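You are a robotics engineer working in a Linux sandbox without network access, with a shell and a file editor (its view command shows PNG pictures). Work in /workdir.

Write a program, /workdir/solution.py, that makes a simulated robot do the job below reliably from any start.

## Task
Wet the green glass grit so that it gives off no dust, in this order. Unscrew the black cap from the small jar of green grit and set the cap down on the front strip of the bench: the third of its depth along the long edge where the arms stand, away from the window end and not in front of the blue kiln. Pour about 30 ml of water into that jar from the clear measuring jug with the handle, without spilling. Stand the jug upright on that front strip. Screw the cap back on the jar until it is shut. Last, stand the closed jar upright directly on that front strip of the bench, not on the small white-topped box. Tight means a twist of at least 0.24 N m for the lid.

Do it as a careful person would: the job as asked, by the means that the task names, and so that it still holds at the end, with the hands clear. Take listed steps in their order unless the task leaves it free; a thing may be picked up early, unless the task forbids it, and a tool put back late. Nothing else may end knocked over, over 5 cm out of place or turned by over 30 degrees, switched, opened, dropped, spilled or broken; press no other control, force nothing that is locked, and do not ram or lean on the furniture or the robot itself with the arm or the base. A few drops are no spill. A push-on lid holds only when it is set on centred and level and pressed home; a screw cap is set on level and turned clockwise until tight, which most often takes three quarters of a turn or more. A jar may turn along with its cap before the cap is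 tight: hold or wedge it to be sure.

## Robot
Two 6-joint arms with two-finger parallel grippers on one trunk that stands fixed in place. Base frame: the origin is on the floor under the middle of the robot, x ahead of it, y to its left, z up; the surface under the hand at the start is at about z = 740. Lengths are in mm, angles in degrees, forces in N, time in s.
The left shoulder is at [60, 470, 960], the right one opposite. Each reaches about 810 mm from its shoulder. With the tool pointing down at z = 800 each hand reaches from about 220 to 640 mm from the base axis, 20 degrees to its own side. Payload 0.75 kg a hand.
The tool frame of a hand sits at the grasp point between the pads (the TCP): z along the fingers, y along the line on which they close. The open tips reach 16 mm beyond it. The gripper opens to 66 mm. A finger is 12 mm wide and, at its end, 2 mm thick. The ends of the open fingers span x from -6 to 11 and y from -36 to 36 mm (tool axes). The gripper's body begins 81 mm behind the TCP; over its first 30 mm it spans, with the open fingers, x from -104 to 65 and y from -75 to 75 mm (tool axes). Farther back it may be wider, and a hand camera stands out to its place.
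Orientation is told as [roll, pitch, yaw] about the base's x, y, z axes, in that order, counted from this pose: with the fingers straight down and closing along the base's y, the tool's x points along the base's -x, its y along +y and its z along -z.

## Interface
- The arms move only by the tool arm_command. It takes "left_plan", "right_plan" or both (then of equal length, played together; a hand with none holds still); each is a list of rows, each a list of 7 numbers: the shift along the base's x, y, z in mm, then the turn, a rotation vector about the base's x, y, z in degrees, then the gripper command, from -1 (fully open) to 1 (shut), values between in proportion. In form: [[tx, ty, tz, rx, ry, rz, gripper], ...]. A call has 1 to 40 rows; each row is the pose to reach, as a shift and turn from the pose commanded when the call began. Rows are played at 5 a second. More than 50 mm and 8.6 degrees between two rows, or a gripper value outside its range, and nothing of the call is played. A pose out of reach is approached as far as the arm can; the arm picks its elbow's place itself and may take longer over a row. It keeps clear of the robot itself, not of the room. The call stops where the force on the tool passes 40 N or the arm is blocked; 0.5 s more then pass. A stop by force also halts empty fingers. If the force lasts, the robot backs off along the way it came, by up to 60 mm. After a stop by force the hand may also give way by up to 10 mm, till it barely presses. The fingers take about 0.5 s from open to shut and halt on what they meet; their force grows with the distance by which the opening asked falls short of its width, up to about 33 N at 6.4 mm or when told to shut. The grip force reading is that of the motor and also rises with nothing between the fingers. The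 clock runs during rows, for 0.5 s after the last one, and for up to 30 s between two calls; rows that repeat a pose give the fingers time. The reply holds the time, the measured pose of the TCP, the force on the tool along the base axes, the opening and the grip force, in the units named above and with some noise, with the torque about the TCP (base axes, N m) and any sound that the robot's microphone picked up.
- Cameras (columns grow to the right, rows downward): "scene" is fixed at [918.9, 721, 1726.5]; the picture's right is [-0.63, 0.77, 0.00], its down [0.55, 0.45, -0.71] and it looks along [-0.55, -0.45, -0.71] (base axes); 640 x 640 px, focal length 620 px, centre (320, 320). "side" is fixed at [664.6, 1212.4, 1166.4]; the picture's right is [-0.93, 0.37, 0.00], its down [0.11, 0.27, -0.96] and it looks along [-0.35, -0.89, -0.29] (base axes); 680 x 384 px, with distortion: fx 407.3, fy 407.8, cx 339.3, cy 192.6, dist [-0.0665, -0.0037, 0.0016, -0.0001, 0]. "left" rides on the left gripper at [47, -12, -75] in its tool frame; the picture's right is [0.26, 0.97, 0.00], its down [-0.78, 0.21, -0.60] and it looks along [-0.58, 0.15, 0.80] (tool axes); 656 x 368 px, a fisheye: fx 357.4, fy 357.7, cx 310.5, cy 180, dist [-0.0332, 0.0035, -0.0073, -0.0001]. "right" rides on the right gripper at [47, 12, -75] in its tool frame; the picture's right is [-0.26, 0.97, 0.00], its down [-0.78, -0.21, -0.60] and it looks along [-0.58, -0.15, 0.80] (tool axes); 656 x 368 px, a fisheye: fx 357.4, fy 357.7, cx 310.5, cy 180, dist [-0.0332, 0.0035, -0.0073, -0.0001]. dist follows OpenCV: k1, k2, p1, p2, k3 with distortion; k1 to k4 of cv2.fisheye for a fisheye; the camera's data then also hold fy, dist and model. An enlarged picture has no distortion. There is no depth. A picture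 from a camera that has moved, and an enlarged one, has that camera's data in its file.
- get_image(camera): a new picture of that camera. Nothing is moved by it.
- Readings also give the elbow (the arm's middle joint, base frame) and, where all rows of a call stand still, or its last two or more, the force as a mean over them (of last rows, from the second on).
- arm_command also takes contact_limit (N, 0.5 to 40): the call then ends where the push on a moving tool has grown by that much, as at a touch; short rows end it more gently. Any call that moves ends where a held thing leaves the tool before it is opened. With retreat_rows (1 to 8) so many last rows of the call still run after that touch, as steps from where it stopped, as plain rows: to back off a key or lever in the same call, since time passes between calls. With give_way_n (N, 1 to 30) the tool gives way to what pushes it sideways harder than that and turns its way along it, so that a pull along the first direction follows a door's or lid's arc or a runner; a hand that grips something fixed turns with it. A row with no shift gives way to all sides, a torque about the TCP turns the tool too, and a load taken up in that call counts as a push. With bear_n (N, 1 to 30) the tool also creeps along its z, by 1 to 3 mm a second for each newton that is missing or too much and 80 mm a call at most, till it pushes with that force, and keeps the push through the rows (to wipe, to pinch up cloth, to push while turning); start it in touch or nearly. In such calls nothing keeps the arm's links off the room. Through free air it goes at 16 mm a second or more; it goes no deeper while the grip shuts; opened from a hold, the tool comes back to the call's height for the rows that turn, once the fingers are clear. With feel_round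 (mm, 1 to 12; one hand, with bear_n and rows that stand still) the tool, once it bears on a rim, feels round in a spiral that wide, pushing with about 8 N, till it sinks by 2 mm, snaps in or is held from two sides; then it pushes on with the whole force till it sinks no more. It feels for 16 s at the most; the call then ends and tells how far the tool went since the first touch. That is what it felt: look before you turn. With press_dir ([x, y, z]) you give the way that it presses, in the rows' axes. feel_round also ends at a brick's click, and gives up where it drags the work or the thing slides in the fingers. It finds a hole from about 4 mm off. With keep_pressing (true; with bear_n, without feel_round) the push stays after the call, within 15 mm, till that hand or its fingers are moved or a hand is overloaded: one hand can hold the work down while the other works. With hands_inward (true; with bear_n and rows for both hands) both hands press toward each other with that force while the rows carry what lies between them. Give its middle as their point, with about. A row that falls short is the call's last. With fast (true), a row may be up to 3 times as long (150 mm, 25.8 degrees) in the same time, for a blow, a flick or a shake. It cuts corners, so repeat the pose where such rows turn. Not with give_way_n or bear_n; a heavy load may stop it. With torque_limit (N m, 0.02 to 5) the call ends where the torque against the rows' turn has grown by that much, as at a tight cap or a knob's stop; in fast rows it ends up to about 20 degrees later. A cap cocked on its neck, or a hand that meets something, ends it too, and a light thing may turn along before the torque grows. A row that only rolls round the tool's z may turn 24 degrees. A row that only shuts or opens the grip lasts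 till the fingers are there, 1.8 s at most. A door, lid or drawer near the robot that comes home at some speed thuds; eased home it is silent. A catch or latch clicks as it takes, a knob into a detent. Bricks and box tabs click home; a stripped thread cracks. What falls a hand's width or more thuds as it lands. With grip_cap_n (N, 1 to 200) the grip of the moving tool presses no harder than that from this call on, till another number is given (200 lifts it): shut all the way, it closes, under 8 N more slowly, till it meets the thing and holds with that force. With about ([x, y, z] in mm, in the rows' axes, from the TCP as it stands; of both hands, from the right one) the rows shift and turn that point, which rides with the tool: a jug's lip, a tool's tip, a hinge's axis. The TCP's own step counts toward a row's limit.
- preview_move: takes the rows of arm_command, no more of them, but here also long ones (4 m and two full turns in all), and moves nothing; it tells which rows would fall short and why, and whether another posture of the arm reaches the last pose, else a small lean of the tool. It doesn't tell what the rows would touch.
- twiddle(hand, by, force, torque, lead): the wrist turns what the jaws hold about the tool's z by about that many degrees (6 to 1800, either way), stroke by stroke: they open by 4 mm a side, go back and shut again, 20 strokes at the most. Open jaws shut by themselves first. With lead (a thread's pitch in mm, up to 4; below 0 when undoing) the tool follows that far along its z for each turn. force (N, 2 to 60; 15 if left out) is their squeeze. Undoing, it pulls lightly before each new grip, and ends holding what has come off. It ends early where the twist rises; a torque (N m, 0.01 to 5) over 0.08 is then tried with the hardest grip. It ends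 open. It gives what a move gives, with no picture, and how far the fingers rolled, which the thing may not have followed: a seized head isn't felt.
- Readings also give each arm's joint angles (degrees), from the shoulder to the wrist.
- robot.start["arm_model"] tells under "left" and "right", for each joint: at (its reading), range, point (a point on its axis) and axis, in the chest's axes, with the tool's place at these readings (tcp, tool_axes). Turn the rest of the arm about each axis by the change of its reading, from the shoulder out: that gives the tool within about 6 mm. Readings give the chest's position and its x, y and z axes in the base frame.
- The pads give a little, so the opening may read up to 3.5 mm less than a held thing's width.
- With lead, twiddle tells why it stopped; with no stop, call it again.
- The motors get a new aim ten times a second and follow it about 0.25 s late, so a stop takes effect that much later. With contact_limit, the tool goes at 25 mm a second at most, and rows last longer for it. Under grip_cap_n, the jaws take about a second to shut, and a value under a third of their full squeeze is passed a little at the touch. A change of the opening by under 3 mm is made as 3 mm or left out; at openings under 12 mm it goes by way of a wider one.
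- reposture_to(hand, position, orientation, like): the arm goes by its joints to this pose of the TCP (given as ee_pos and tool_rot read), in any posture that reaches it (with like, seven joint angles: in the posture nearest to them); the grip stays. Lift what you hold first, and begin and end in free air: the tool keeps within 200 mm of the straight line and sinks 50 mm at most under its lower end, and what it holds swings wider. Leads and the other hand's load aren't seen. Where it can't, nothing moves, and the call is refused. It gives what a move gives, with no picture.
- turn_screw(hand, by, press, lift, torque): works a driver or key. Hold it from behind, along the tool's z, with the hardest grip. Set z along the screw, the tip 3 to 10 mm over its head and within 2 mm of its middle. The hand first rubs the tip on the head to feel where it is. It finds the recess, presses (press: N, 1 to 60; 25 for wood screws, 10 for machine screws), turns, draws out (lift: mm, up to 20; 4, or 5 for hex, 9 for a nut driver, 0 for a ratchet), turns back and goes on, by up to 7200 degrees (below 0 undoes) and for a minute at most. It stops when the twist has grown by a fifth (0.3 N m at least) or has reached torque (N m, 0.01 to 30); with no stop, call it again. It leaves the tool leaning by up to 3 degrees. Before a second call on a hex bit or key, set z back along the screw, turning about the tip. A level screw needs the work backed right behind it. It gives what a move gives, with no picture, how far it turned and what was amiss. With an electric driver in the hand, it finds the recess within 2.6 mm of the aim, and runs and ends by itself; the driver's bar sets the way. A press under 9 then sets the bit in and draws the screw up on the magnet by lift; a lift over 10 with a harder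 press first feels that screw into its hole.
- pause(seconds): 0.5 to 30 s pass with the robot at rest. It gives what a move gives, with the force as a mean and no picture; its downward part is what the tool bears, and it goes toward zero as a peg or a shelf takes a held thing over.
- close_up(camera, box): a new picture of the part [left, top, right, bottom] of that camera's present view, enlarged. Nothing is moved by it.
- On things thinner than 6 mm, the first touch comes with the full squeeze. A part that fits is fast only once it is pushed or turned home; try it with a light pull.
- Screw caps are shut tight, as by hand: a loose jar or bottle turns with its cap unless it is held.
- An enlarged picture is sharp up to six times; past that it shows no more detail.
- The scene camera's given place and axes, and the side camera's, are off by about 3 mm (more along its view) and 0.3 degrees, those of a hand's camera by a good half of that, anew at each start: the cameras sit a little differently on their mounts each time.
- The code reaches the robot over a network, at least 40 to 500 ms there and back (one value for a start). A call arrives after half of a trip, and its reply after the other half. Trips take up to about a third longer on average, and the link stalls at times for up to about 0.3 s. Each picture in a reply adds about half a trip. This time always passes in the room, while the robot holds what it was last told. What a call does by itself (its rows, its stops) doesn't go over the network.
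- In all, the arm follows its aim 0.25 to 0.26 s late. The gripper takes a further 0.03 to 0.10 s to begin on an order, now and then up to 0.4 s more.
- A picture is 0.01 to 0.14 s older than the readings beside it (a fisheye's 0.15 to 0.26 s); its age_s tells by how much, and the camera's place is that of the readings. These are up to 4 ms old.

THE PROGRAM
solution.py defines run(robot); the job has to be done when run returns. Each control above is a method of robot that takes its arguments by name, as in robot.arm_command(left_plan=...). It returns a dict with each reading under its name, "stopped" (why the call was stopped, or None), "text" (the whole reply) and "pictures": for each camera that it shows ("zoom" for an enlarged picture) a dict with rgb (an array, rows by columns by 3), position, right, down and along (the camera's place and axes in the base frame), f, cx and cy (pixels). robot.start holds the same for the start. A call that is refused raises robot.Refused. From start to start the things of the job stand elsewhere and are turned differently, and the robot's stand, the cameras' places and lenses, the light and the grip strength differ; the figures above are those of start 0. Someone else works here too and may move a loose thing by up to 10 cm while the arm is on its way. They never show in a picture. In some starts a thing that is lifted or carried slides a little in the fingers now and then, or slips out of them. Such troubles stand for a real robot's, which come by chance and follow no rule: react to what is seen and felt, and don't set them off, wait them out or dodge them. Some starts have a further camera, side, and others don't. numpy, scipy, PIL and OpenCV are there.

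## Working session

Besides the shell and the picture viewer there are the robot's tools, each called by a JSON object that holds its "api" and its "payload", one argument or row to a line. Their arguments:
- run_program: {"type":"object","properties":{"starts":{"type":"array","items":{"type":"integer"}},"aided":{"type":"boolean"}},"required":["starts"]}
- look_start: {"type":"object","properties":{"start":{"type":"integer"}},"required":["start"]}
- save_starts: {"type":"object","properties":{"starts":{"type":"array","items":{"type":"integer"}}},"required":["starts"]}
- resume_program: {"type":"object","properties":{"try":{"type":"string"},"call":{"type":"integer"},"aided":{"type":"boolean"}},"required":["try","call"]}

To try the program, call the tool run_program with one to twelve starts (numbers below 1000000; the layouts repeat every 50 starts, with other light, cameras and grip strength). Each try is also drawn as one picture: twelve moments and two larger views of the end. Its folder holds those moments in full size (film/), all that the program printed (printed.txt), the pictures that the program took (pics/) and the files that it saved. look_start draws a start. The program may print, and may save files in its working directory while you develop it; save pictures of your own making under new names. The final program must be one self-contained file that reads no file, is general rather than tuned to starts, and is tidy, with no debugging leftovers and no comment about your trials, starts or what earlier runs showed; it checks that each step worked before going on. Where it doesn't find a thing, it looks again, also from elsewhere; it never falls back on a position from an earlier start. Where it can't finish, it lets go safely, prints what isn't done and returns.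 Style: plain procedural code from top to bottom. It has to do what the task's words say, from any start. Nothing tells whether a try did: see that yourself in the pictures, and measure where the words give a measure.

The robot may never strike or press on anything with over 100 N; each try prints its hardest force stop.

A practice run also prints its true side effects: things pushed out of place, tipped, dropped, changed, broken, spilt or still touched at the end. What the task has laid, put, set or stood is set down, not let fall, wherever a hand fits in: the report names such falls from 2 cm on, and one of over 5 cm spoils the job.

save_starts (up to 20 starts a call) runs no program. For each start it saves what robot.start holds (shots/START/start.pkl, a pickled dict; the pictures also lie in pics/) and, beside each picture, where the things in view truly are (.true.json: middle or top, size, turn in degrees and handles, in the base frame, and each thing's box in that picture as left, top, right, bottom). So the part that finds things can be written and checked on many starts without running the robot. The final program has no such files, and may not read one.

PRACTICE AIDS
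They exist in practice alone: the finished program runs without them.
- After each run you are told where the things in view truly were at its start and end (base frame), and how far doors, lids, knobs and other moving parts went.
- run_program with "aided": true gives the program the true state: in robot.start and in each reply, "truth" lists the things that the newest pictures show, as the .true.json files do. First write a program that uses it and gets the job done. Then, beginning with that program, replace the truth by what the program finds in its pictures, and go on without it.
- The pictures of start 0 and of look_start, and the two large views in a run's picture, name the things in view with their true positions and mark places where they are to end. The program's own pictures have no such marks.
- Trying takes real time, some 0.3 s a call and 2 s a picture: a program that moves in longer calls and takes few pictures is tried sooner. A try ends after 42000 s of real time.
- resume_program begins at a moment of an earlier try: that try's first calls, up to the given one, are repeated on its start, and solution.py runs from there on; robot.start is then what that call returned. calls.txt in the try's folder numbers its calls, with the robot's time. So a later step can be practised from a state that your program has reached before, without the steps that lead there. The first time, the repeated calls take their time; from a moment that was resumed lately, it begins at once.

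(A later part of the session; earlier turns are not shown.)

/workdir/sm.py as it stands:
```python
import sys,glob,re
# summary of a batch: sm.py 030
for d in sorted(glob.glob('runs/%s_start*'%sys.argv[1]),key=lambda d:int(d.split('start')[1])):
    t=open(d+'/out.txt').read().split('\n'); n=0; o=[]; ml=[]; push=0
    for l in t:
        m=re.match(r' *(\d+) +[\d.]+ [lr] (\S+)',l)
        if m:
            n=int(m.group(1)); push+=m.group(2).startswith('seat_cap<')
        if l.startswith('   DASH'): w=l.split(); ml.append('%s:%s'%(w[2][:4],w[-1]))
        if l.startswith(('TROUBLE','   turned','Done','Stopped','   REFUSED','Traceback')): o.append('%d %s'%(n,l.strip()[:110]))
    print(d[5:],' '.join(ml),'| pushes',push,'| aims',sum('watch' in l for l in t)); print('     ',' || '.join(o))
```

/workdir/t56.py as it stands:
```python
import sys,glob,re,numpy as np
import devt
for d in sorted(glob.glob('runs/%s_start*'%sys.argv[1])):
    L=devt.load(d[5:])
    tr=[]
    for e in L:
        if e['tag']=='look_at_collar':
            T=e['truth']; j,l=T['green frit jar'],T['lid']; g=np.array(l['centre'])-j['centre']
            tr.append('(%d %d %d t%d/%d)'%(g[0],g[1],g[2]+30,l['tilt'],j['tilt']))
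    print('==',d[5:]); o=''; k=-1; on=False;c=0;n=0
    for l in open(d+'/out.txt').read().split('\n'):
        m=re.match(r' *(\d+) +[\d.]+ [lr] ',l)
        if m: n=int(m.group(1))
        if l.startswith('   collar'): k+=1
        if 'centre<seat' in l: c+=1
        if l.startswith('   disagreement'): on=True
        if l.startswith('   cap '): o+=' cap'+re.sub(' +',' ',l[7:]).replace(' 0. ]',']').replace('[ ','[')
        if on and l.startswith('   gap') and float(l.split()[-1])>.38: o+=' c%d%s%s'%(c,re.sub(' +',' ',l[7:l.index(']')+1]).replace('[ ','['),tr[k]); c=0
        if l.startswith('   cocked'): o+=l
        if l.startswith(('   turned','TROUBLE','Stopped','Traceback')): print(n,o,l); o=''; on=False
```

{"api": "run_program", "payload": {
  "starts": [113,117,131,103,107,111,120,124,104,112,115,125],
  "aided": true
}}

```text
start 113: the program ran to its end; ended at 407 s after 218 calls; force stops 0; side effects: none; picture: runs/037_start113/film.png
truly, at the start (base frame, mm): green frit jar middle [330.0, -100.0, 842.0], turned -90.0 degrees; lid middle [330.0, -100.0, 876.0], turned -90.0 degrees; bench front strip top [350.0, 200.0, 740.0], turned -90.0 degrees; measuring jug middle [357.0, 220.0, 812.0], turned 147.0 degrees; dark lens box middle [330.0, -100.0, 773.0], turned -90.0 degrees; ultraviolet lamp slider middle [505.0, 21.0, 769.0], slid to -0.0 (shut 0.0, open 8.0); ultraviolet hand lamp middle [505.0, 23.0, 754.0], turned -90.0 degrees; lid middle [585.0, -95.0, 810.0], turned -90.0 degrees; lighter button middle [505.0, 287.0, 761.0], slid to -0.0 (shut 0.0, open 6.0); lid middle [600.0, -30.0, 810.0], turned -90.0 degrees
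truly, at the end (base frame, mm): green frit jar middle [340.0, -266.0, 776.0], turned -107.0 degrees; lid middle [340.0, -266.0, 810.0], turned -18.0 degrees; bench front strip top [350.0, 200.0, 740.0], turned -90.0 degrees; measuring jug middle [405.0, 186.0, 812.0], turned 52.0 degrees; dark lens box middle [330.0, -100.0, 773.0], turned -90.0 degrees; ultraviolet lamp slider middle [505.0, 21.0, 769.0], slid to -0.0 (shut 0.0, open 8.0); ultraviolet hand lamp middle [505.0, 23.0, 754.0], turned -90.0 degrees; lid middle [585.0, -95.0, 810.0], turned -90.0 degrees; lid middle [600.0, -30.0, 810.0], turned -90.0 degrees; coral frit jar middle [585.0, -95.0, 776.0], turned -90.0 degrees; quench jar middle [575.0, -180.0, 790.0], turned -90.0 degrees; cobalt frit jar middle [600.0, -30.0, 776.0], turned -90.0 degrees; scrap glass tin middle [550.0, -285.0, 770.0], turned -90.0 degrees; frit dish middle [635.0, 55.0, 753.0], turned -90.0 degrees; white rod end middle [574.0, -285.0, 747.0], turned -76.0 degrees; kiln door middle [610.0, -534.0, 918.0], turned to 0.0 degrees (shut 0.0, open 92.0)
truly, parts that move: ultraviolet lamp slider slides from 0 (shut) to 8 (open) mm: -0 at the start, -0 to -0 on the way, -0 at the end; lighter button slides from 0 (shut) to 6 (open) mm: -0 at the start, -0 to -0 on the way, -0 at the end; tweezer arm turns from 0 (shut) to 5 (open) degrees: -0 at the start, -0 to -0 on the way, -0 at the end; kiln rod flap turns from 0 (shut) to 120 (open) degrees: -0 at the start, -0 to -0 on the way, -0 at the end; kiln door turns from 0 (shut) to 92 (open) degrees: 0 at the start, 0 to 0 on the way, 0 at the end

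start 117: the program ran to its end; ended at 366 s after 219 calls; force stops 0; side effects: none; picture: runs/037_start117/film.png
truly, at the start (base frame, mm): green frit jar middle [330.0, -100.0, 842.0], turned -90.0 degrees; lid middle [330.0, -100.0, 876.0], turned -90.0 degrees; bench front strip top [350.0, 200.0, 740.0], turned -90.0 degrees; measuring jug middle [288.0, 130.0, 812.0], turned 73.0 degrees; dark lens box middle [330.0, -100.0, 773.0], turned -90.0 degrees; ultraviolet lamp slider middle [505.0, 21.0, 769.0], slid to -0.0 (shut 0.0, open 8.0); lid middle [585.0, -95.0, 810.0], turned -90.0 degrees; ultraviolet hand lamp middle [505.0, 23.0, 754.0], turned -90.0 degrees; lid middle [600.0, -30.0, 810.0], turned -90.0 degrees; quench jar middle [575.0, -180.0, 790.0], turned -90.0 degrees; lighter button middle [505.0, 287.0, 761.0], slid to -0.0 (shut 0.0, open 6.0); coral frit jar middle [585.0, -95.0, 776.0], turned -90.0 degrees
truly, at the end (base frame, mm): green frit jar middle [337.0, -269.0, 776.0], turned -114.0 degrees; lid middle [337.0, -269.0, 810.0], turned -22.0 degrees; bench front strip top [350.0, 200.0, 740.0], turned -90.0 degrees; measuring jug middle [381.0, 192.0, 812.0], turned 65.0 degrees; dark lens box middle [329.0, -100.0, 773.0], turned -90.0 degrees; ultraviolet lamp slider middle [505.0, 21.0, 769.0], slid to -0.0 (shut 0.0, open 8.0); ultraviolet hand lamp middle [505.0, 23.0, 754.0], turned -90.0 degrees; lid middle [585.0, -95.0, 810.0], turned -90.0 degrees; lid middle [600.0, -30.0, 810.0], turned -90.0 degrees; coral frit jar middle [585.0, -95.0, 776.0], turned -90.0 degrees; quench jar middle [575.0, -180.0, 790.0], turned -90.0 degrees; cobalt frit jar middle [600.0, -30.0, 776.0], turned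 -90.0 degrees; scrap glass tin middle [550.0, -285.0, 770.0], turned -90.0 degrees; frit dish middle [635.0, 55.0, 753.0], turned -90.0 degrees; white rod end middle [574.0, -285.0, 747.0], turned -76.0 degrees; kiln door middle [610.0, -534.0, 918.0], turned to 0.0 degrees (shut 0.0, open 92.0)
truly, parts that move: ultraviolet lamp slider slides from 0 (shut) to 8 (open) mm: -0 at the start, -0 to -0 on the way, -0 at the end; lighter button slides from 0 (shut) to 6 (open) mm: -0 at the start, -0 to -0 on the way, -0 at the end; tweezer arm turns from 0 (shut) to 5 (open) degrees: -0 at the start, -0 to -0 on the way, -0 at the end; kiln rod flap turns from 0 (shut) to 120 (open) degrees: -0 at the start, -0 to -0 on the way, -0 at the end; kiln door turns from 0 (shut) to 92 (open) degrees: 0 at the start, 0 to 0 on the way, 0 at the end

start 131: the program ran to its end; ended at 389 s after 229 calls; force stops 0; side effects: none; picture: runs/037_start131/film.png
truly, at the start (base frame, mm): green frit jar middle [330.0, -200.0, 842.0], turned -90.0 degrees; lid middle [330.0, -200.0, 876.0], turned -90.0 degrees; bench front strip top [350.0, 100.0, 740.0], turned -90.0 degrees; measuring jug middle [318.0, 41.0, 812.0], turned -99.0 degrees; dark lens box middle [330.0, -200.0, 773.0], turned -90.0 degrees; lid middle [585.0, -195.0, 810.0], turned -90.0 degrees; quench jar middle [575.0, -280.0, 790.0], turned -90.0 degrees; lid middle [600.0, -130.0, 810.0], turned -90.0 degrees; ultraviolet lamp slider middle [505.0, -79.0, 769.0], slid to -0.0 (shut 0.0, open 8.0); coral frit jar middle [585.0, -195.0, 776.0], turned -90.0 degrees; ultraviolet hand lamp middle [505.0, -77.0, 754.0], turned -90.0 degrees; scrap glass tin middle [550.0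, -385.0, 770.0], turned -90.0 degrees; lighter button middle [505.0, 187.0, 761.0], slid to -0.0 (shut 0.0, open 6.0); cobalt frit jar middle [600.0, -130.0, 776.0], turned -90.0 degrees; coral rod end middle [558.0, -385.0, 747.0], turned -84.0 degrees; spark lighter middle [505.0, 158.0, 750.0], turned -90.0 degrees
truly, at the end (base frame, mm): green frit jar middle [330.0, -356.0, 776.0], turned -131.0 degrees; lid middle [330.0, -356.0, 810.0], turned -42.0 degrees; bench front strip top [350.0, 100.0, 740.0], turned -90.0 degrees; measuring jug middle [391.0, 114.0, 812.0], turned 45.0 degrees; dark lens box middle [329.0, -199.0, 773.0], turned -90.0 degrees; ultraviolet lamp slider middle [505.0, -79.0, 769.0], slid to -0.0 (shut 0.0, open 8.0); ultraviolet hand lamp middle [505.0, -77.0, 754.0], turned -90.0 degrees; lid middle [585.0, -195.0, 810.0], turned -90.0 degrees; lid middle [600.0, -130.0, 810.0], turned -90.0 degrees; coral frit jar middle [585.0, -195.0, 776.0], turned -90.0 degrees; quench jar middle [575.0, -280.0, 790.0], turned -90.0 degrees; cobalt frit jar middle [600.0, -130.0, 776.0], turned -90.0 degrees; scrap glass tin middle [550.0, -385.0, 770.0], turned -90.0 degrees; frit dish middle [635.0, -45.0, 753.0], turned -90.0 degrees; white rod end middle [574.0, -385.0, 747.0], turned -76.0 degrees
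truly, parts that move: ultraviolet lamp slider slides from 0 (shut) to 8 (open) mm: -0 at the start, -0 to -0 on the way, -0 at the end; lighter button slides from 0 (shut) to 6 (open) mm: -0 at the start, -0 to -0 on the way, -0 at the end; tweezer arm turns from 0 (shut) to 5 (open) degrees: -0 at the start, -0 to -0 on the way, -0 at the end; kiln door turns from 0 (shut) to 92 (open) degrees: 0 at the start, 0 to 0 on the way, 0 at the end; kiln rod flap turns from 0 (shut) to 120 (open) degrees: -0 at the start, -0 to -0 on the way, -0 at the end; top drawer slides from 0 (shut) to 290 (open) mm: 0 at the start, 0 to 0 on the way, 0 at the end

start 103: the program ran to its end; ended at 438 s after 232 calls; force stops 0; side effects: none; picture: runs/037_start103/film.png
truly, at the start (base frame, mm): green frit jar middle [430.0, -200.0, 842.0], turned -90.0 degrees; lid middle [430.0, -200.0, 876.0], turned -90.0 degrees; bench front strip top [450.0, 100.0, 740.0], turned -90.0 degrees; measuring jug middle [468.0, 162.0, 812.0], turned 1.0 degrees; dark lens box middle [430.0, -200.0, 773.0], turned -90.0 degrees
truly, at the end (base frame, mm): green frit jar middle [436.0, -364.0, 776.0], turned -102.0 degrees; lid middle [436.0, -364.0, 810.0], turned -7.0 degrees; bench front strip top [450.0, 100.0, 740.0], turned -90.0 degrees; measuring jug middle [501.0, 223.0, 812.0], turned 76.0 degrees; dark lens box middle [430.0, -200.0, 773.0], turned -90.0 degrees; ultraviolet lamp slider middle [605.0, -79.0, 769.0], slid to -0.0 (shut 0.0, open 8.0); ultraviolet hand lamp middle [605.0, -77.0, 754.0], turned -90.0 degrees; lid middle [685.0, -195.0, 810.0], turned -90.0 degrees; lid middle [700.0, -130.0, 810.0], turned -90.0 degrees; coral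 frit jar middle [685.0, -195.0, 776.0], turned -90.0 degrees; quench jar middle [675.0, -280.0, 790.0], turned -90.0 degrees; cobalt frit jar middle [700.0, -130.0, 776.0], turned -90.0 degrees; scrap glass tin middle [650.0, -385.0, 770.0], turned -90.0 degrees; frit dish middle [735.0, -45.0, 753.0], turned -90.0 degrees; white rod end middle [674.0, -385.0, 747.0], turned -76.0 degrees
truly, parts that move: ultraviolet lamp slider slides from 0 (shut) to 8 (open) mm: -0 at the start, -0 to -0 on the way, -0 at the end; lighter button slides from 0 (shut) to 6 (open) mm: -0 at the start, -0 to -0 on the way, -0 at the end; tweezer arm turns from 0 (shut) to 5 (open) degrees: -0 at the start, -0 to -0 on the way, -0 at the end; kiln door turns from 0 (shut) to 92 (open) degrees: 0 at the start, 0 to 0 on the way, 0 at the end; kiln rod flap turns from 0 (shut) to 120 (open) degrees: -0 at the start, -0 to -0 on the way, -0 at the end; top drawer slides from 0 (shut) to 290 (open) mm: 0 at the start, 0 to 0 on the way, 0 at the end

start 107: the program ran to its end; ended at 740 s after 388 calls; force stops 0; side effects: none; picture: runs/037_start107/film.png
truly, at the start (base frame, mm): green frit jar middle [430.0, -100.0, 842.0], turned -90.0 degrees; lid middle [430.0, -100.0, 876.0], turned -90.0 degrees; bench front strip top [450.0, 200.0, 740.0], turned -90.0 degrees; measuring jug middle [388.0, 182.0, 812.0], turned 4.0 degrees; dark lens box middle [430.0, -100.0, 773.0], turned -90.0 degrees
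truly, at the end (base frame, mm): green frit jar middle [439.0, -259.0, 776.0], turned -103.0 degrees; lid middle [439.0, -259.0, 810.0], turned -55.0 degrees; bench front strip top [450.0, 200.0, 740.0], turned -90.0 degrees; measuring jug middle [484.0, 236.0, 812.0], turned 65.0 degrees; dark lens box middle [430.0, -100.0, 773.0], turned -90.0 degrees; ultraviolet lamp slider middle [605.0, 21.0, 769.0], slid to -0.0 (shut 0.0, open 8.0); ultraviolet hand lamp middle [605.0, 23.0, 754.0], turned -90.0 degrees; lid middle [685.0, -95.0, 810.0], turned -90.0 degrees; lid middle [700.0, -30.0, 810.0], turned -90.0 degrees; coral frit jar middle [685.0, -95.0, 776.0], turned -90.0 degrees; quench jar middle [675.0, -180.0, 790.0], turned -90.0 degrees; cobalt frit jar middle [700.0, -30.0, 776.0], turned -90.0 degrees; scrap glass tin middle [650.0, -285.0, 770.0], turned -90.0 degrees; white rod end middle [674.0, -285.0, 747.0], turned -76.0 degrees; frit dish middle [735.0, 55.0, 753.0], turned -90.0 degrees
truly, parts that move: ultraviolet lamp slider slides from 0 (shut) to 8 (open) mm: -0 at the start, -0 to -0 on the way, -0 at the end; lighter button slides from 0 (shut) to 6 (open) mm: -0 at the start, -0 to -0 on the way, -0 at the end; tweezer arm turns from 0 (shut) to 5 (open) degrees: -0 at the start, -0 to -0 on the way, -0 at the end; kiln door turns from 0 (shut) to 92 (open) degrees: 0 at the start, 0 to 0 on the way, 0 at the end; kiln rod flap turns from 0 (shut) to 120 (open) degrees: -0 at the start, -0 to -0 on the way, -0 at the end; top drawer slides from 0 (shut) to 290 (open) mm: 0 at the start, 0 to 0 on the way, 0 at the end

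start 111: the program ran to its end; ended at 391 s after 217 calls; force stops 0; side effects: none; picture: runs/037_start111/film.png
truly, at the start (base frame, mm): green frit jar middle [380.0, -200.0, 842.0], turned -90.0 degrees; lid middle [380.0, -200.0, 876.0], turned -90.0 degrees; bench front strip top [400.0, 100.0, 740.0], turned -90.0 degrees; measuring jug middle [370.0, 185.0, 812.0], turned 159.0 degrees; dark lens box middle [380.0, -200.0, 773.0], turned -90.0 degrees; ultraviolet lamp slider middle [555.0, -79.0, 769.0], slid to -0.0 (shut 0.0, open 8.0); lighter button middle [555.0, 187.0, 761.0], slid to -0.0 (shut 0.0, open 6.0); ultraviolet hand lamp middle [555.0, -77.0, 754.0], turned -90.0 degrees
truly, at the end (base frame, mm): green frit jar middle [390.0, -363.0, 776.0], turned -114.0 degrees; lid middle [390.0, -363.0, 810.0], turned -23.0 degrees; bench front strip top [400.0, 100.0, 740.0], turned -90.0 degrees; measuring jug middle [442.0, 185.0, 812.0], turned 69.0 degrees; dark lens box middle [380.0, -200.0, 773.0], turned -90.0 degrees; ultraviolet lamp slider middle [555.0, -79.0, 769.0], slid to -0.0 (shut 0.0, open 8.0); ultraviolet hand lamp middle [555.0, -77.0, 754.0], turned -90.0 degrees; lid middle [635.0, -195.0, 810.0], turned -90.0 degrees; lid middle [650.0, -130.0, 810.0], turned -90.0 degrees; coral frit jar middle [635.0, -195.0, 776.0], turned -90.0 degrees; quench jar middle [625.0, -280.0, 790.0], turned -90.0 degrees; cobalt frit jar middle [650.0, -130.0, 776.0], turned -90.0 degrees; scrap glass tin middle [600.0, -385.0, 770.0], turned -90.0 degrees; frit dish middle [685.0, -45.0, 753.0], turned -90.0 degrees; white rod end middle [624.0, -385.0, 747.0], turned -76.0 degrees
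truly, parts that move: ultraviolet lamp slider slides from 0 (shut) to 8 (open) mm: -0 at the start, -0 to -0 on the way, -0 at the end; lighter button slides from 0 (shut) to 6 (open) mm: -0 at the start, -0 to -0 on the way, -0 at the end; tweezer arm turns from 0 (shut) to 5 (open) degrees: -0 at the start, -0 to -0 on the way, -0 at the end; kiln door turns from 0 (shut) to 92 (open) degrees: 0 at the start, 0 to 0 on the way, 0 at the end; kiln rod flap turns from 0 (shut) to 120 (open) degrees: -0 at the start, -0 to -0 on the way, -0 at the end; top drawer slides from 0 (shut) to 290 (open) mm: 0 at the start, 0 to 0 on the way, 0 at the end

start 120: the program ran to its end; ended at 367 s after 208 calls; force stops 0; side effects: none; picture: runs/037_start120/film.png
truly, at the start (base frame, mm): green frit jar middle [380.0, -200.0, 842.0], turned -90.0 degrees; lid middle [380.0, -200.0, 876.0], turned -90.0 degrees; bench front strip top [400.0, 100.0, 740.0], turned -90.0 degrees; measuring jug middle [367.0, 46.0, 812.0], turned -64.0 degrees; dark lens box middle [380.0, -200.0, 773.0], turned -90.0 degrees; ultraviolet lamp slider middle [555.0, -79.0, 769.0], slid to -0.0 (shut 0.0, open 8.0); lighter button middle [555.0, 187.0, 761.0], slid to -0.0 (shut 0.0, open 6.0)
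truly, at the end (base frame, mm): green frit jar middle [386.0, -365.0, 776.0], turned -108.0 degrees; lid middle [386.0, -365.0, 810.0], turned -11.0 degrees; bench front strip top [400.0, 100.0, 740.0], turned -90.0 degrees; measuring jug middle [435.0, 176.0, 812.0], turned 56.0 degrees; dark lens box middle [380.0, -200.0, 773.0], turned -90.0 degrees; ultraviolet lamp slider middle [555.0, -79.0, 769.0], slid to -0.0 (shut 0.0, open 8.0); ultraviolet hand lamp middle [555.0, -77.0, 754.0], turned -90.0 degrees; lid middle [635.0, -195.0, 810.0], turned -90.0 degrees; lid middle [650.0, -130.0, 810.0], turned -90.0 degrees; coral frit jar middle [635.0, -195.0, 776.0], turned -90.0 degrees; quench jar middle [625.0, -280.0, 790.0], turned -90.0 degrees; cobalt frit jar middle [650.0, -130.0, 776.0], turned -90.0 degrees; cobalt rod end middle [576.0, -385.0, 747.0], turned -100.0 degrees; scrap glass tin middle [600.0, -385.0, 770.0], turned -90.0 degrees; frit dish middle [685.0, -45.0, 753.0], turned -90.0 degrees; white rod end middle [624.0, -385.0, 747.0], turned -76.0 degrees
truly, parts that move: ultraviolet lamp slider slides from 0 (shut) to 8 (open) mm: -0 at the start, -0 to -0 on the way, -0 at the end; lighter button slides from 0 (shut) to 6 (open) mm: -0 at the start, -0 to -0 on the way, -0 at the end; tweezer arm turns from 0 (shut) to 5 (open) degrees: -0 at the start, -0 to -0 on the way, -0 at the end; kiln door turns from 0 (shut) to 92 (open) degrees: 0 at the start, 0 to 0 on the way, 0 at the end; kiln rod flap turns from 0 (shut) to 120 (open) degrees: -0 at the start, -0 to -0 on the way, -0 at the end; top drawer slides from 0 (shut) to 290 (open) mm: 0 at the start, 0 to 0 on the way, 0 at the end

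start 124: the program ran to its end; ended at 422 s after 228 calls; force stops 0; side effects: none; picture: runs/037_start124/film.png
truly, at the start (base frame, mm): green frit jar middle [330.0, -150.0, 842.0], turned -90.0 degrees; lid middle [330.0, -150.0, 876.0], turned -90.0 degrees; bench front strip top [350.0, 150.0, 740.0], turned -90.0 degrees; measuring jug middle [371.0, 223.0, 812.0], turned -23.0 degrees; dark lens box middle [330.0, -150.0, 773.0], turned -90.0 degrees; ultraviolet lamp slider middle [505.0, -29.0, 769.0], slid to -0.0 (shut 0.0, open 8.0); ultraviolet hand lamp middle [505.0, -27.0, 754.0], turned -90.0 degrees; lid middle [585.0, -145.0, 810.0], turned -90.0 degrees; lighter button middle [505.0, 237.0, 761.0], slid to -0.0 (shut 0.0, open 6.0); lid middle [600.0, -80.0, 810.0], turned -90.0 degrees; spark lighter middle [505.0, 207.0, 750.0], turned -90.0 degrees; quench jar middle [575.0, -230.0, 790.0], turned -90.0 degrees; coral frit jar middle [585.0, -145.0, 776.0], turned -90.0 degrees
truly, at the end (base frame, mm): green frit jar middle [338.0, -316.0, 776.0], turned -113.0 degrees; lid middle [338.0, -316.0, 810.0], turned -20.0 degrees; bench front strip top [350.0, 150.0, 740.0], turned -90.0 degrees; measuring jug middle [395.0, 128.0, 812.0], turned 52.0 degrees; dark lens box middle [330.0, -150.0, 773.0], turned -90.0 degrees; ultraviolet lamp slider middle [505.0, -29.0, 769.0], slid to -0.0 (shut 0.0, open 8.0); ultraviolet hand lamp middle [505.0, -27.0, 754.0], turned -90.0 degrees; lid middle [585.0, -145.0, 810.0], turned -90.0 degrees; lid middle [600.0, -80.0, 810.0], turned -90.0 degrees; coral frit jar middle [585.0, -145.0, 776.0], turned -90.0 degrees; quench jar middle [575.0, -230.0, 790.0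], turned -90.0 degrees; cobalt frit jar middle [600.0, -80.0, 776.0], turned -90.0 degrees; cobalt rod end middle [526.0, -335.0, 747.0], turned -100.0 degrees; scrap glass tin middle [550.0, -335.0, 770.0], turned -90.0 degrees; sea green rod end middle [542.0, -335.0, 747.0], turned -92.0 degrees; frit dish middle [635.0, 5.0, 753.0], turned -90.0 degrees
truly, parts that move: ultraviolet lamp slider slides from 0 (shut) to 8 (open) mm: -0 at the start, -0 to -0 on the way, -0 at the end; lighter button slides from 0 (shut) to 6 (open) mm: -0 at the start, -0 to -0 on the way, -0 at the end; tweezer arm turns from 0 (shut) to 5 (open) degrees: -0 at the start, -0 to -0 on the way, -0 at the end; kiln door turns from 0 (shut) to 92 (open) degrees: 0 at the start, 0 to 0 on the way, 0 at the end

start 104: the program ran to its end; ended at 521 s after 319 calls; force stops 0; side effects: none; picture: runs/037_start104/film.png
truly, at the start (base frame, mm): green frit jar middle [430.0, -200.0, 842.0], turned -90.0 degrees; lid middle [430.0, -200.0, 876.0], turned -90.0 degrees; bench front strip top [450.0, 100.0, 740.0], turned -90.0 degrees; measuring jug middle [463.0, -17.0, 812.0], turned 9.0 degrees; dark lens box middle [430.0, -200.0, 773.0], turned -90.0 degrees
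truly, at the end (base frame, mm): green frit jar middle [438.0, -366.0, 776.0], turned -110.0 degrees; lid middle [438.0, -366.0, 810.0], turned -11.0 degrees; bench front strip top [450.0, 100.0, 740.0], turned -90.0 degrees; measuring jug middle [484.0, 243.0, 812.0], turned 68.0 degrees; dark lens box middle [432.0, -201.0, 773.0], turned -90.0 degrees; ultraviolet lamp slider middle [605.0, -79.0, 769.0], slid to -0.0 (shut 0.0, open 8.0); ultraviolet hand lamp middle [605.0, -77.0, 754.0], turned -90.0 degrees; lid middle [685.0, -195.0, 810.0], turned -90.0 degrees; lid middle [700.0, -130.0, 810.0], turned -90.0 degrees; coral frit jar middle [685.0, -195.0, 776.0], turned -90.0 degrees; quench jar middle [675.0, -280.0, 790.0], turned -90.0 degrees; cobalt frit jar middle [700.0, -130.0, 776.0], turned -90.0 degrees; scrap glass tin middle [650.0, -385.0, 770.0], turned -90.0 degrees; frit dish middle [735.0, -45.0, 753.0], turned -90.0 degrees; white rod end middle [674.0, -385.0, 747.0], turned -76.0 degrees
truly, parts that move: ultraviolet lamp slider slides from 0 (shut) to 8 (open) mm: -0 at the start, -0 to -0 on the way, -0 at the end; lighter button slides from 0 (shut) to 6 (open) mm: -0 at the start, -0 to -0 on the way, -0 at the end; tweezer arm turns from 0 (shut) to 5 (open) degrees: -0 at the start, -0 to -0 on the way, -0 at the end; kiln door turns from 0 (shut) to 92 (open) degrees: 0 at the start, 0 to 0 on the way, 0 at the end; kiln rod flap turns from 0 (shut) to 120 (open) degrees: -0 at the start, -0 to -0 on the way, -0 at the end; top drawer slides from 0 (shut) to 290 (open) mm: 0 at the start, 0 to 0 on the way, 0 at the end

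start 112: the program ran to its end; ended at 437 s after 266 calls; force stops 0; side effects: none; picture: runs/037_start112/film.png
truly, at the start (base frame, mm): green frit jar middle [380.0, -100.0, 842.0], turned -90.0 degrees; lid middle [380.0, -100.0, 876.0], turned -90.0 degrees; bench front strip top [400.0, 200.0, 740.0], turned -90.0 degrees; measuring jug middle [390.0, 233.0, 812.0], turned 154.0 degrees; dark lens box middle [380.0, -100.0, 773.0], turned -90.0 degrees; lighter button middle [555.0, 287.0, 761.0], slid to -0.0 (shut 0.0, open 6.0); ultraviolet lamp slider middle [555.0, 21.0, 769.0], slid to -0.0 (shut 0.0, open 8.0); ultraviolet hand lamp middle [555.0, 23.0, 754.0], turned -90.0 degrees; spark lighter middle [555.0, 258.0, 750.0], turned -90.0 degrees
truly, at the end (base frame, mm): green frit jar middle [390.0, -266.0, 776.0], turned -104.0 degrees; lid middle [390.0, -266.0, 810.0], turned -17.0 degrees; bench front strip top [400.0, 200.0, 740.0], turned -90.0 degrees; measuring jug middle [436.0, 184.0, 812.0], turned 69.0 degrees; dark lens box middle [380.0, -100.0, 773.0], turned -90.0 degrees; ultraviolet lamp slider middle [555.0, 21.0, 769.0], slid to -0.0 (shut 0.0, open 8.0); ultraviolet hand lamp middle [555.0, 23.0, 754.0], turned -90.0 degrees; lid middle [635.0, -95.0, 810.0], turned -90.0 degrees; lid middle [650.0, -30.0, 810.0], turned -90.0 degrees; coral frit jar middle [635.0, -95.0, 776.0], turned -90.0 degrees; quench jar middle [625.0, -180.0, 790.0], turned -90.0 degrees; cobalt frit jar middle [650.0, -30.0, 776.0], turned -90.0 degrees; scrap glass tin middle [600.0, -285.0, 770.0], turned -90.0 degrees; frit dish middle [685.0, 55.0, 753.0], turned -90.0 degrees; white rod end middle [624.0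, -285.0, 747.0], turned -76.0 degrees
truly, parts that move: lighter button slides from 0 (shut) to 6 (open) mm: -0 at the start, -0 to -0 on the way, -0 at the end; ultraviolet lamp slider slides from 0 (shut) to 8 (open) mm: -0 at the start, -0 to -0 on the way, -0 at the end; tweezer arm turns from 0 (shut) to 5 (open) degrees: -0 at the start, -0 to -0 on the way, -0 at the end; kiln rod flap turns from 0 (shut) to 120 (open) degrees: -0 at the start, -0 to -0 on the way, -0 at the end; kiln door turns from 0 (shut) to 92 (open) degrees: 0 at the start, 0 to 0 on the way, 0 at the end

start 115: the program ran to its end; ended at 422 s after 226 calls; force stops 0; side effects: none; picture: runs/037_start115/film.png
truly, at the start (base frame, mm): green frit jar middle [380.0, -150.0, 842.0], turned -90.0 degrees; lid middle [380.0, -150.0, 876.0], turned -90.0 degrees; bench front strip top [400.0, 150.0, 740.0], turned -90.0 degrees; measuring jug middle [421.0, 56.0, 812.0], turned 174.0 degrees; dark lens box middle [380.0, -150.0, 773.0], turned -90.0 degrees; ultraviolet lamp slider middle [555.0, -29.0, 769.0], slid to -0.0 (shut 0.0, open 8.0); lid middle [635.0, -145.0, 810.0], turned -90.0 degrees; ultraviolet hand lamp middle [555.0, -27.0, 754.0], turned -90.0 degrees; quench jar middle [625.0, -230.0, 790.0], turned -90.0 degrees; lid middle [650.0, -80.0, 810.0], turned -90.0 degrees; coral frit jar middle [635.0, -145.0, 776.0], turned -90.0 degrees
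truly, at the end (base frame, mm): green frit jar middle [384.0, -319.0, 776.0], turned -112.0 degrees; lid middle [384.0, -319.0, 810.0], turned -24.0 degrees; bench front strip top [400.0, 150.0, 740.0], turned -90.0 degrees; measuring jug middle [443.0, 167.0, 812.0], turned 54.0 degrees; dark lens box middle [380.0, -150.0, 773.0], turned -90.0 degrees; ultraviolet lamp slider middle [555.0, -29.0, 769.0], slid to -0.0 (shut 0.0, open 8.0); ultraviolet hand lamp middle [555.0, -27.0, 754.0], turned -90.0 degrees; lid middle [635.0, -145.0, 810.0], turned -90.0 degrees; lid middle [650.0, -80.0, 810.0], turned -90.0 degrees; coral frit jar middle [635.0, -145.0, 776.0], turned -90.0 degrees; quench jar middle [625.0, -230.0, 790.0], turned -90.0 degrees; cobalt frit jar middle [650.0, -80.0, 776.0], turned -90.0 degrees; scrap glass tin middle [600.0, -335.0, 770.0], turned -90.0 degrees; frit dish middle [685.0, 5.0, 753.0], turned -90.0 degrees; white rod end middle [624.0, -335.0, 747.0], turned -76.0 degrees
truly, parts that move: ultraviolet lamp slider slides from 0 (shut) to 8 (open) mm: -0 at the start, -0 to -0 on the way, -0 at the end; lighter button slides from 0 (shut) to 6 (open) mm: -0 at the start, -0 to -0 on the way, -0 at the end; tweezer arm turns from 0 (shut) to 5 (open) degrees: -0 at the start, -0 to -0 on the way, -0 at the end; kiln door turns from 0 (shut) to 92 (open) degrees: 0 at the start, 0 to 0 on the way, 0 at the end; kiln rod flap turns from 0 (shut) to 120 (open) degrees: -0 at the start, -0 to -0 on the way, -0 at the end; top drawer slides from 0 (shut) to 290 (open) mm: 0 at the start, 0 to 0 on the way, 0 at the end

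start 125: the program ran to its end; ended at 357 s after 214 calls; force stops 0; side effects: none; picture: runs/037_start125/film.png
truly, at the start (base frame, mm): green frit jar middle [430.0, -200.0, 842.0], turned -90.0 degrees; lid middle [430.0, -200.0, 876.0], turned -90.0 degrees; bench front strip top [450.0, 100.0, 740.0], turned -90.0 degrees; measuring jug middle [459.0, 2.0, 812.0], turned -102.0 degrees; dark lens box middle [430.0, -200.0, 773.0], turned -90.0 degrees; cobalt rod end middle [626.0, -385.0, 747.0], turned -100.0 degrees; scrap glass tin middle [650.0, -385.0, 770.0], turned -90.0 degrees; quench jar middle [675.0, -280.0, 790.0], turned -90.0 degrees; lid middle [685.0, -195.0, 810.0], turned -90.0 degrees; sea green rod end middle [642.0, -385.0, 747.0], turned -92.0 degrees
truly, at the end (base frame, mm): green frit jar middle [435.0, -368.0, 776.0], turned -112.0 degrees; lid middle [435.0, -368.0, 810.0], turned -18.0 degrees; bench front strip top [450.0, 100.0, 740.0], turned -90.0 degrees; measuring jug middle [500.0, 225.0, 812.0], turned 66.0 degrees; dark lens box middle [430.0, -200.0, 773.0], turned -90.0 degrees; ultraviolet lamp slider middle [605.0, -79.0, 769.0], slid to -0.0 (shut 0.0, open 8.0); ultraviolet hand lamp middle [605.0, -77.0, 754.0], turned -90.0 degrees; lid middle [685.0, -195.0, 810.0], turned -90.0 degrees; lid middle [700.0, -130.0, 810.0], turned -90.0 degrees; coral frit jar middle [685.0, -195.0, 776.0], turned -90.0 degrees; quench jar middle [675.0, -280.0, 790.0], turned -90.0 degrees; cobalt frit jar middle [700.0, -130.0, 776.0], turned -90.0 degrees; cobalt rod end middle [626.0, -385.0, 747.0], turned -100.0 degrees; scrap glass tin middle [650.0, -385.0, 770.0], turned -90.0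 degrees; sea green rod end middle [642.0, -385.0, 747.0], turned -92.0 degrees; frit dish middle [735.0, -45.0, 753.0], turned -90.0 degrees
truly, parts that move: ultraviolet lamp slider slides from 0 (shut) to 8 (open) mm: -0 at the start, -0 to -0 on the way, -0 at the end; lighter button slides from 0 (shut) to 6 (open) mm: -0 at the start, -0 to -0 on the way, -0 at the end; tweezer arm turns from 0 (shut) to 5 (open) degrees: -0 at the start, -0 to -0 on the way, -0 at the end; kiln rod flap turns from 0 (shut) to 120 (open) degrees: -0 at the start, -0 to -0 on the way, -0 at the end; kiln door turns from 0 (shut) to 92 (open) degrees: 0 at the start, 0 to 0 on the way, 0 at the end
```

```bash
cd /workdir; python3 sm.py 037; python3 t56.py 037 | cut -c1-330
```

```text
037_start103 63.0:0.0 66.2:0.0 69.4:4.4 72.3:21.1 72.6:31.6 | pushes 0 | aims 4
      219 turned 266 slit 0.06 || 232 Done: about 32 ml of water are in the jar, and it is shut.
037_start104 63.0:0.0 66.2:0.0 69.4:0.0 72.7:10.1 74.6:26.0 73.9:28.4 | pushes 0 | aims 4
      231 TROUBLE shut_jar the cap does not go over the neck || 306 turned 266 slit -0.02 || 319 Done: about 28 ml of water are in the jar, and it is shut.
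037_start107 63.0:0.0 66.2:0.0 69.4:0.0 72.7:5.9 75.3:18.1 76.3:31.2 | pushes 0 | aims 4
      210 TROUBLE shut_jar the cap does not go over the neck || 285 TROUBLE shut_jar the cap does not go over the neck || 375 turned 304 slit -0.0 || 388 Done: about 31 ml of water are in the jar, and it is shut.
037_start111 63.0:0.0 66.2:0.0 69.4:1.7 72.6:16.0 73.7:28.8 | pushes 0 | aims 4
      204 turned 266 slit -0.01 || 217 Done: about 29 ml of water are in the jar, and it is shut.
037_start112 63.0:0.0 66.2:0.0 69.4:0.0 72.7:10.5 74.5:26.4 | pushes 0 | aims 4
      182 TROUBLE shut_jar the cap does not go over the neck || 253 turned 261 slit 0.1 || 266 Done: about 26 ml of water are in the jar, and it is shut.
037_start113 63.0:0.0 66.2:0.0 69.4:2.9 72.3:20.4 72.8:30.0 | pushes 0 | aims 4
      205 turned 267 slit 0.03 || 218 Done: about 30 ml of water are in the jar, and it is shut.
037_start115 63.0:0.0 66.2:0.0 69.4:1.5 72.7:16.2 73.7:28.0 | pushes 0 | aims 4
      213 turned 266 slit -0.02 || 226 Done: about 28 ml of water are in the jar, and it is shut.
037_start117 63.0:0.0 66.2:0.0 69.4:0.0 72.7:3.6 75.5:23.1 75.5:27.2 | pushes 0 | aims 4
      206 turned 268 slit -0.02 || 219 Done: about 27 ml of water are in the jar, and it is shut.
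037_start120 63.0:0.0 66.2:0.0 69.4:2.1 72.5:10.3 74.5:29.2 | pushes 0 | aims 4
      195 turned 267 slit -0.01 || 208 Done: about 29 ml of water are in the jar, and it is shut.
037_start124 63.0:0.0 66.2:0.0 69.4:0.0 66.4:0.0 69.7:1.5 72.9:6.5 75.6:23.1 75.6:27.2 | pushes 0 | aims 6
      215 turned 268 slit -0.03 || 228 Done: about 27 ml of water are in the jar, and it is shut.
037_start125 63.0:0.0 66.2:0.0 69.4:0.0 72.7:8.6 74.8:26.0 74.1:29.6 | pushes 0 | aims 4
      201 turned 265 slit -0.01 || 214 Done: about 30 ml of water are in the jar, and it is shut.
037_start131 63.0:0.0 66.2:0.0 63.2:0.0 66.4:0.0 69.7:0.0 72.9:9.3 75.0:25.2 74.5:28.4 | pushes 0 | aims 6
      216 turned 283 slit 0.0 || 229 Done: about 28 ml of water are in the jar, and it is shut.
== 037_start103
219  cap[-3.3 0.8] 0.78 c0[-0.1 -0.1 82.1](-1 2 82 t0/0) c2[0.9 2.1 79.9](1 2 79 t1/0) c5[1.2 1.5 74.3](1 1 73 t1/0) c5[0.5 -0.2 67.5](0 0 66 t0/0) c0[0.6 0.3 67.3](1 1 65 t2/1)    turned 266 slit 0.06
== 037_start104
231  cap[-3.2 -0.2] 0.78 c6[-0.3 1.2 80.6](0 -1 78 t0/0) c2[1.2 1.9 75.8](1 0 72 t0/0) c6[-0.3 3.4 71.5](0 1 67 t1/0) c6[-0.4 3.3 70.8](0 0 66 t1/1) c6[-0.2 3.2 70.6](2 -1 67 t2/2) c6[-0. 3.3 70.6](2 -1 66 t4/4) c6[-0. 3.5 70.7](3 -1 66 t4/5) TROUBLE shut_jar the cap does not go over the neck
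306  cap[-2.8 0.7] 0.79 c0[-0.2 -3.3 79.7](0 -4 77 t0/0) c6[0.7 0.5 77.9](1 0 76 t1/0) c0[-0.6 0.6 73.3](0 0 70 t0/0) c1[-0.1 0.6 69.6](0 0 66 t0/0) c0[-0.7 1.4 69.5](1 0 65 t1/1)    turned 266 slit -0.02
== 037_start107
210  cap[-2.6 0.3] 0.82 c0[1.7 -2. 75.8](2 -4 73 t1/0) c5[0.1 -0.4 76.2](0 -3 73 t1/0) c3[-0.8 0.5 75.8](-1 -2 73 t1/0) c2[-2.2 3.3 76.1](-2 1 73 t0/0) c6[-1.4 2.3 74.6](-2 0 71 t0/0) c6[0.8 1.4 74. ](0 -1 71 t0/0) c6[0.8 1.5 73.2](1 -1 70 t0/0) c4[0.8 1.6 73. ](1 -1 70 t1/1) TROUBLE shut_jar the cap does not go over the neck
285  cap[-3.9 1.4] 0.84 c0[-0.8 -0.1 75.8](-1 -2 73 t0/0) c1[-0.1 -0. 75.4](0 -1 73 t0/0) c0[-0.2 -0.3 75.6](0 -2 73 t0/0) c2[-0.9 1.7 74.5](-1 1 72 t0/0) c5[0.7 1.3 73. ](1 0 70 t1/0) c6[0.9 1. 73.1](1 -1 70 t1/0) c6[1. 1. 71.4](2 -1 68 t1/0) c4[0.1 1.7 70.8](1 -1 67 t0/1) TROUBLE shut_jar the cap does not go over the neck
375  cap[-4. 1.6] 0.82 c0[-2.9 -0.2 76.3](-3 -3 73 t1/0) c6[-1.1 -0.4 76.1](-1 -2 73 t0/0) c2[0.7 0.2 75.6](1 -1 73 t0/0) c6[-0.3 1. 70.1](-1 0 67 t1/1) c0[-1.2 1.2 69.4](0 0 66 t0/0)    turned 304 slit -0.0
== 037_start111
204  cap[-2.8 0.3] 0.83 c0[-1.6 3. 80.8](-1 3 79 t0/0) c6[-1.9 -0.3 78.4](-2 -1 76 t1/0) c2[1.2 0.5 74.6](2 0 72 t1/0) c6[0.1 0.3 68.2](0 0 66 t0/0) c0[-0. 0.2 67.4](1 1 66 t1/1)    turned 266 slit -0.01
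== 037_start112
182  cap[-3.3 0.4] 0.81 c0[0.6 -1.4 80.6](0 -2 79 t0/0) c4[1. 0.1 80.3](1 -1 78 t0/0) c2[0.5 -1.1 73.9](0 0 72 t0/0) c6[-0.6 -0.8 73.2](-1 0 72 t0/0) c1[0. 0.3 72.6](0 1 71 t0/0) c0[-0. 0.3 72.4](0 1 70 t0/0) c0[-0.1 0.2 72. ](0 1 70 t0/0) c0[0.1 0.7 71.5](0 1 69 t0/0) TROUBLE shut_jar the cap does not go over the neck
253  cap[-2.9 -0.] 0.79 c0[-1.3 -1.2 82.2](-1 1 83 t0/0) c1[0.4 2.2 79. ](1 3 78 t0/0) c2[-0.2 -0.3 70.1](0 1 67 t1/1) c0[0.9 1.8 67.1](1 1 66 t2/2)    turned 261 slit 0.1
== 037_start113
205  cap[-3.8 2.] 0.83 c0[-2.8 0.4 76.7](-3 2 78 t0/0) c6[-1.4 1.4 78.7](-2 2 78 t1/0) c6[-0. -0.6 72.5](-1 0 71 t0/0) c2[0.1 0.5 72.5](0 1 71 t0/0) c3[0.4 -0.6 68.9](0 0 68 t0/0) c0[0.4 0.1 66.5](0 0 66 t1/1)    turned 267 slit 0.03
== 037_start115
213  cap[-2.9 -0.5] 0.8 c0[-1.3 0.6 77.3](-2 0 76 t0/0) c2[0.3 0.4 77.8](0 0 76 t0/0) c0[0.4 0.1 71. ](0 0 69 t0/0) c0[-0.1 1.3 69.3](1 0 67 t0/0) c0[-0.2 0.6 67.9](1 1 66 t1/1)    turned 266 slit -0.02
== 037_start117
206  cap[-2.7 1.] 0.83 c0[-0.4 1.4 79.6](0 1 78 t0/0) c4[0.8 1.2 79.3](1 1 78 t0/0) c0[0.1 0.2 73.7](0 0 72 t1/0) c0[0.1 0.4 73.1](0 0 70 t1/0) c0[-0.5 -0.3 70.9](0 0 69 t1/0) c2[0.3 0.1 68.6](0 0 67 t1/1) c0[0.1 1.7 67.6](0 0 66 t1/1)    turned 268 slit -0.02
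== 037_start120
195  cap[-3.2 1.5] 0.84 c0[1.3 -0.5 76.8](1 0 76 t0/0) c1[0.4 -0.4 76.5](0 0 76 t0/0) c3[0.1 0.3 73.7](0 1 73 t1/0) c0[-0.2 0.2 71.4](-1 0 70 t1/0) c0[0.4 -0.9 66.6](0 0 66 t1/1) c0[1.2 -0.4 66.4](1 0 66 t2/1)    turned 267 slit -0.01
== 037_start124
215  cap[-2.7 1.3] 0.82 c0[0. -0.3 77.9](0 0 77 t1/0) c1[0.4 2.1 78.4](1 2 76 t0/0) c1[-0.7 -1.2 74.4](-1 -1 73 t1/0) c1[-0.6 0.2 70.9](0 0 69 t1/0) c1[0.1 0.1 68.1](0 0 66 t1/1) c0[-0.1 0.3 67.6](0 1 65 t1/1)    turned 268 slit -0.03
== 037_start125
201  cap[-3.8 2.4] 0.82 c0[-2.8 0.4 77.3](-3 1 76 t0/0) c4[0.2 -0. 75.5](0 1 74 t1/0) c0[-0.2 -0.5 72.8](0 0 71 t0/0) c3[0.5 -0.2 69.1](1 0 68 t0/1) c0[0.6 -0.6 66.7](1 0 66 t1/1)    turned 265 slit -0.01
== 037_start131
216  cap[-2.9 0.7] 0.82 c0[2.3 -1.5 82.6](2 -2 82 t0/0) c2[-0.9 1.2 79.9](-1 0 78 t0/0) c4[-0.3 -0.3 71.8](-1 0 69 t1/0) c0[0.1 0.2 68. ](-1 0 66 t1/1) c0[0.6 -0.9 67.3](0 0 66 t1/0)    turned 283 slit 0.0
```

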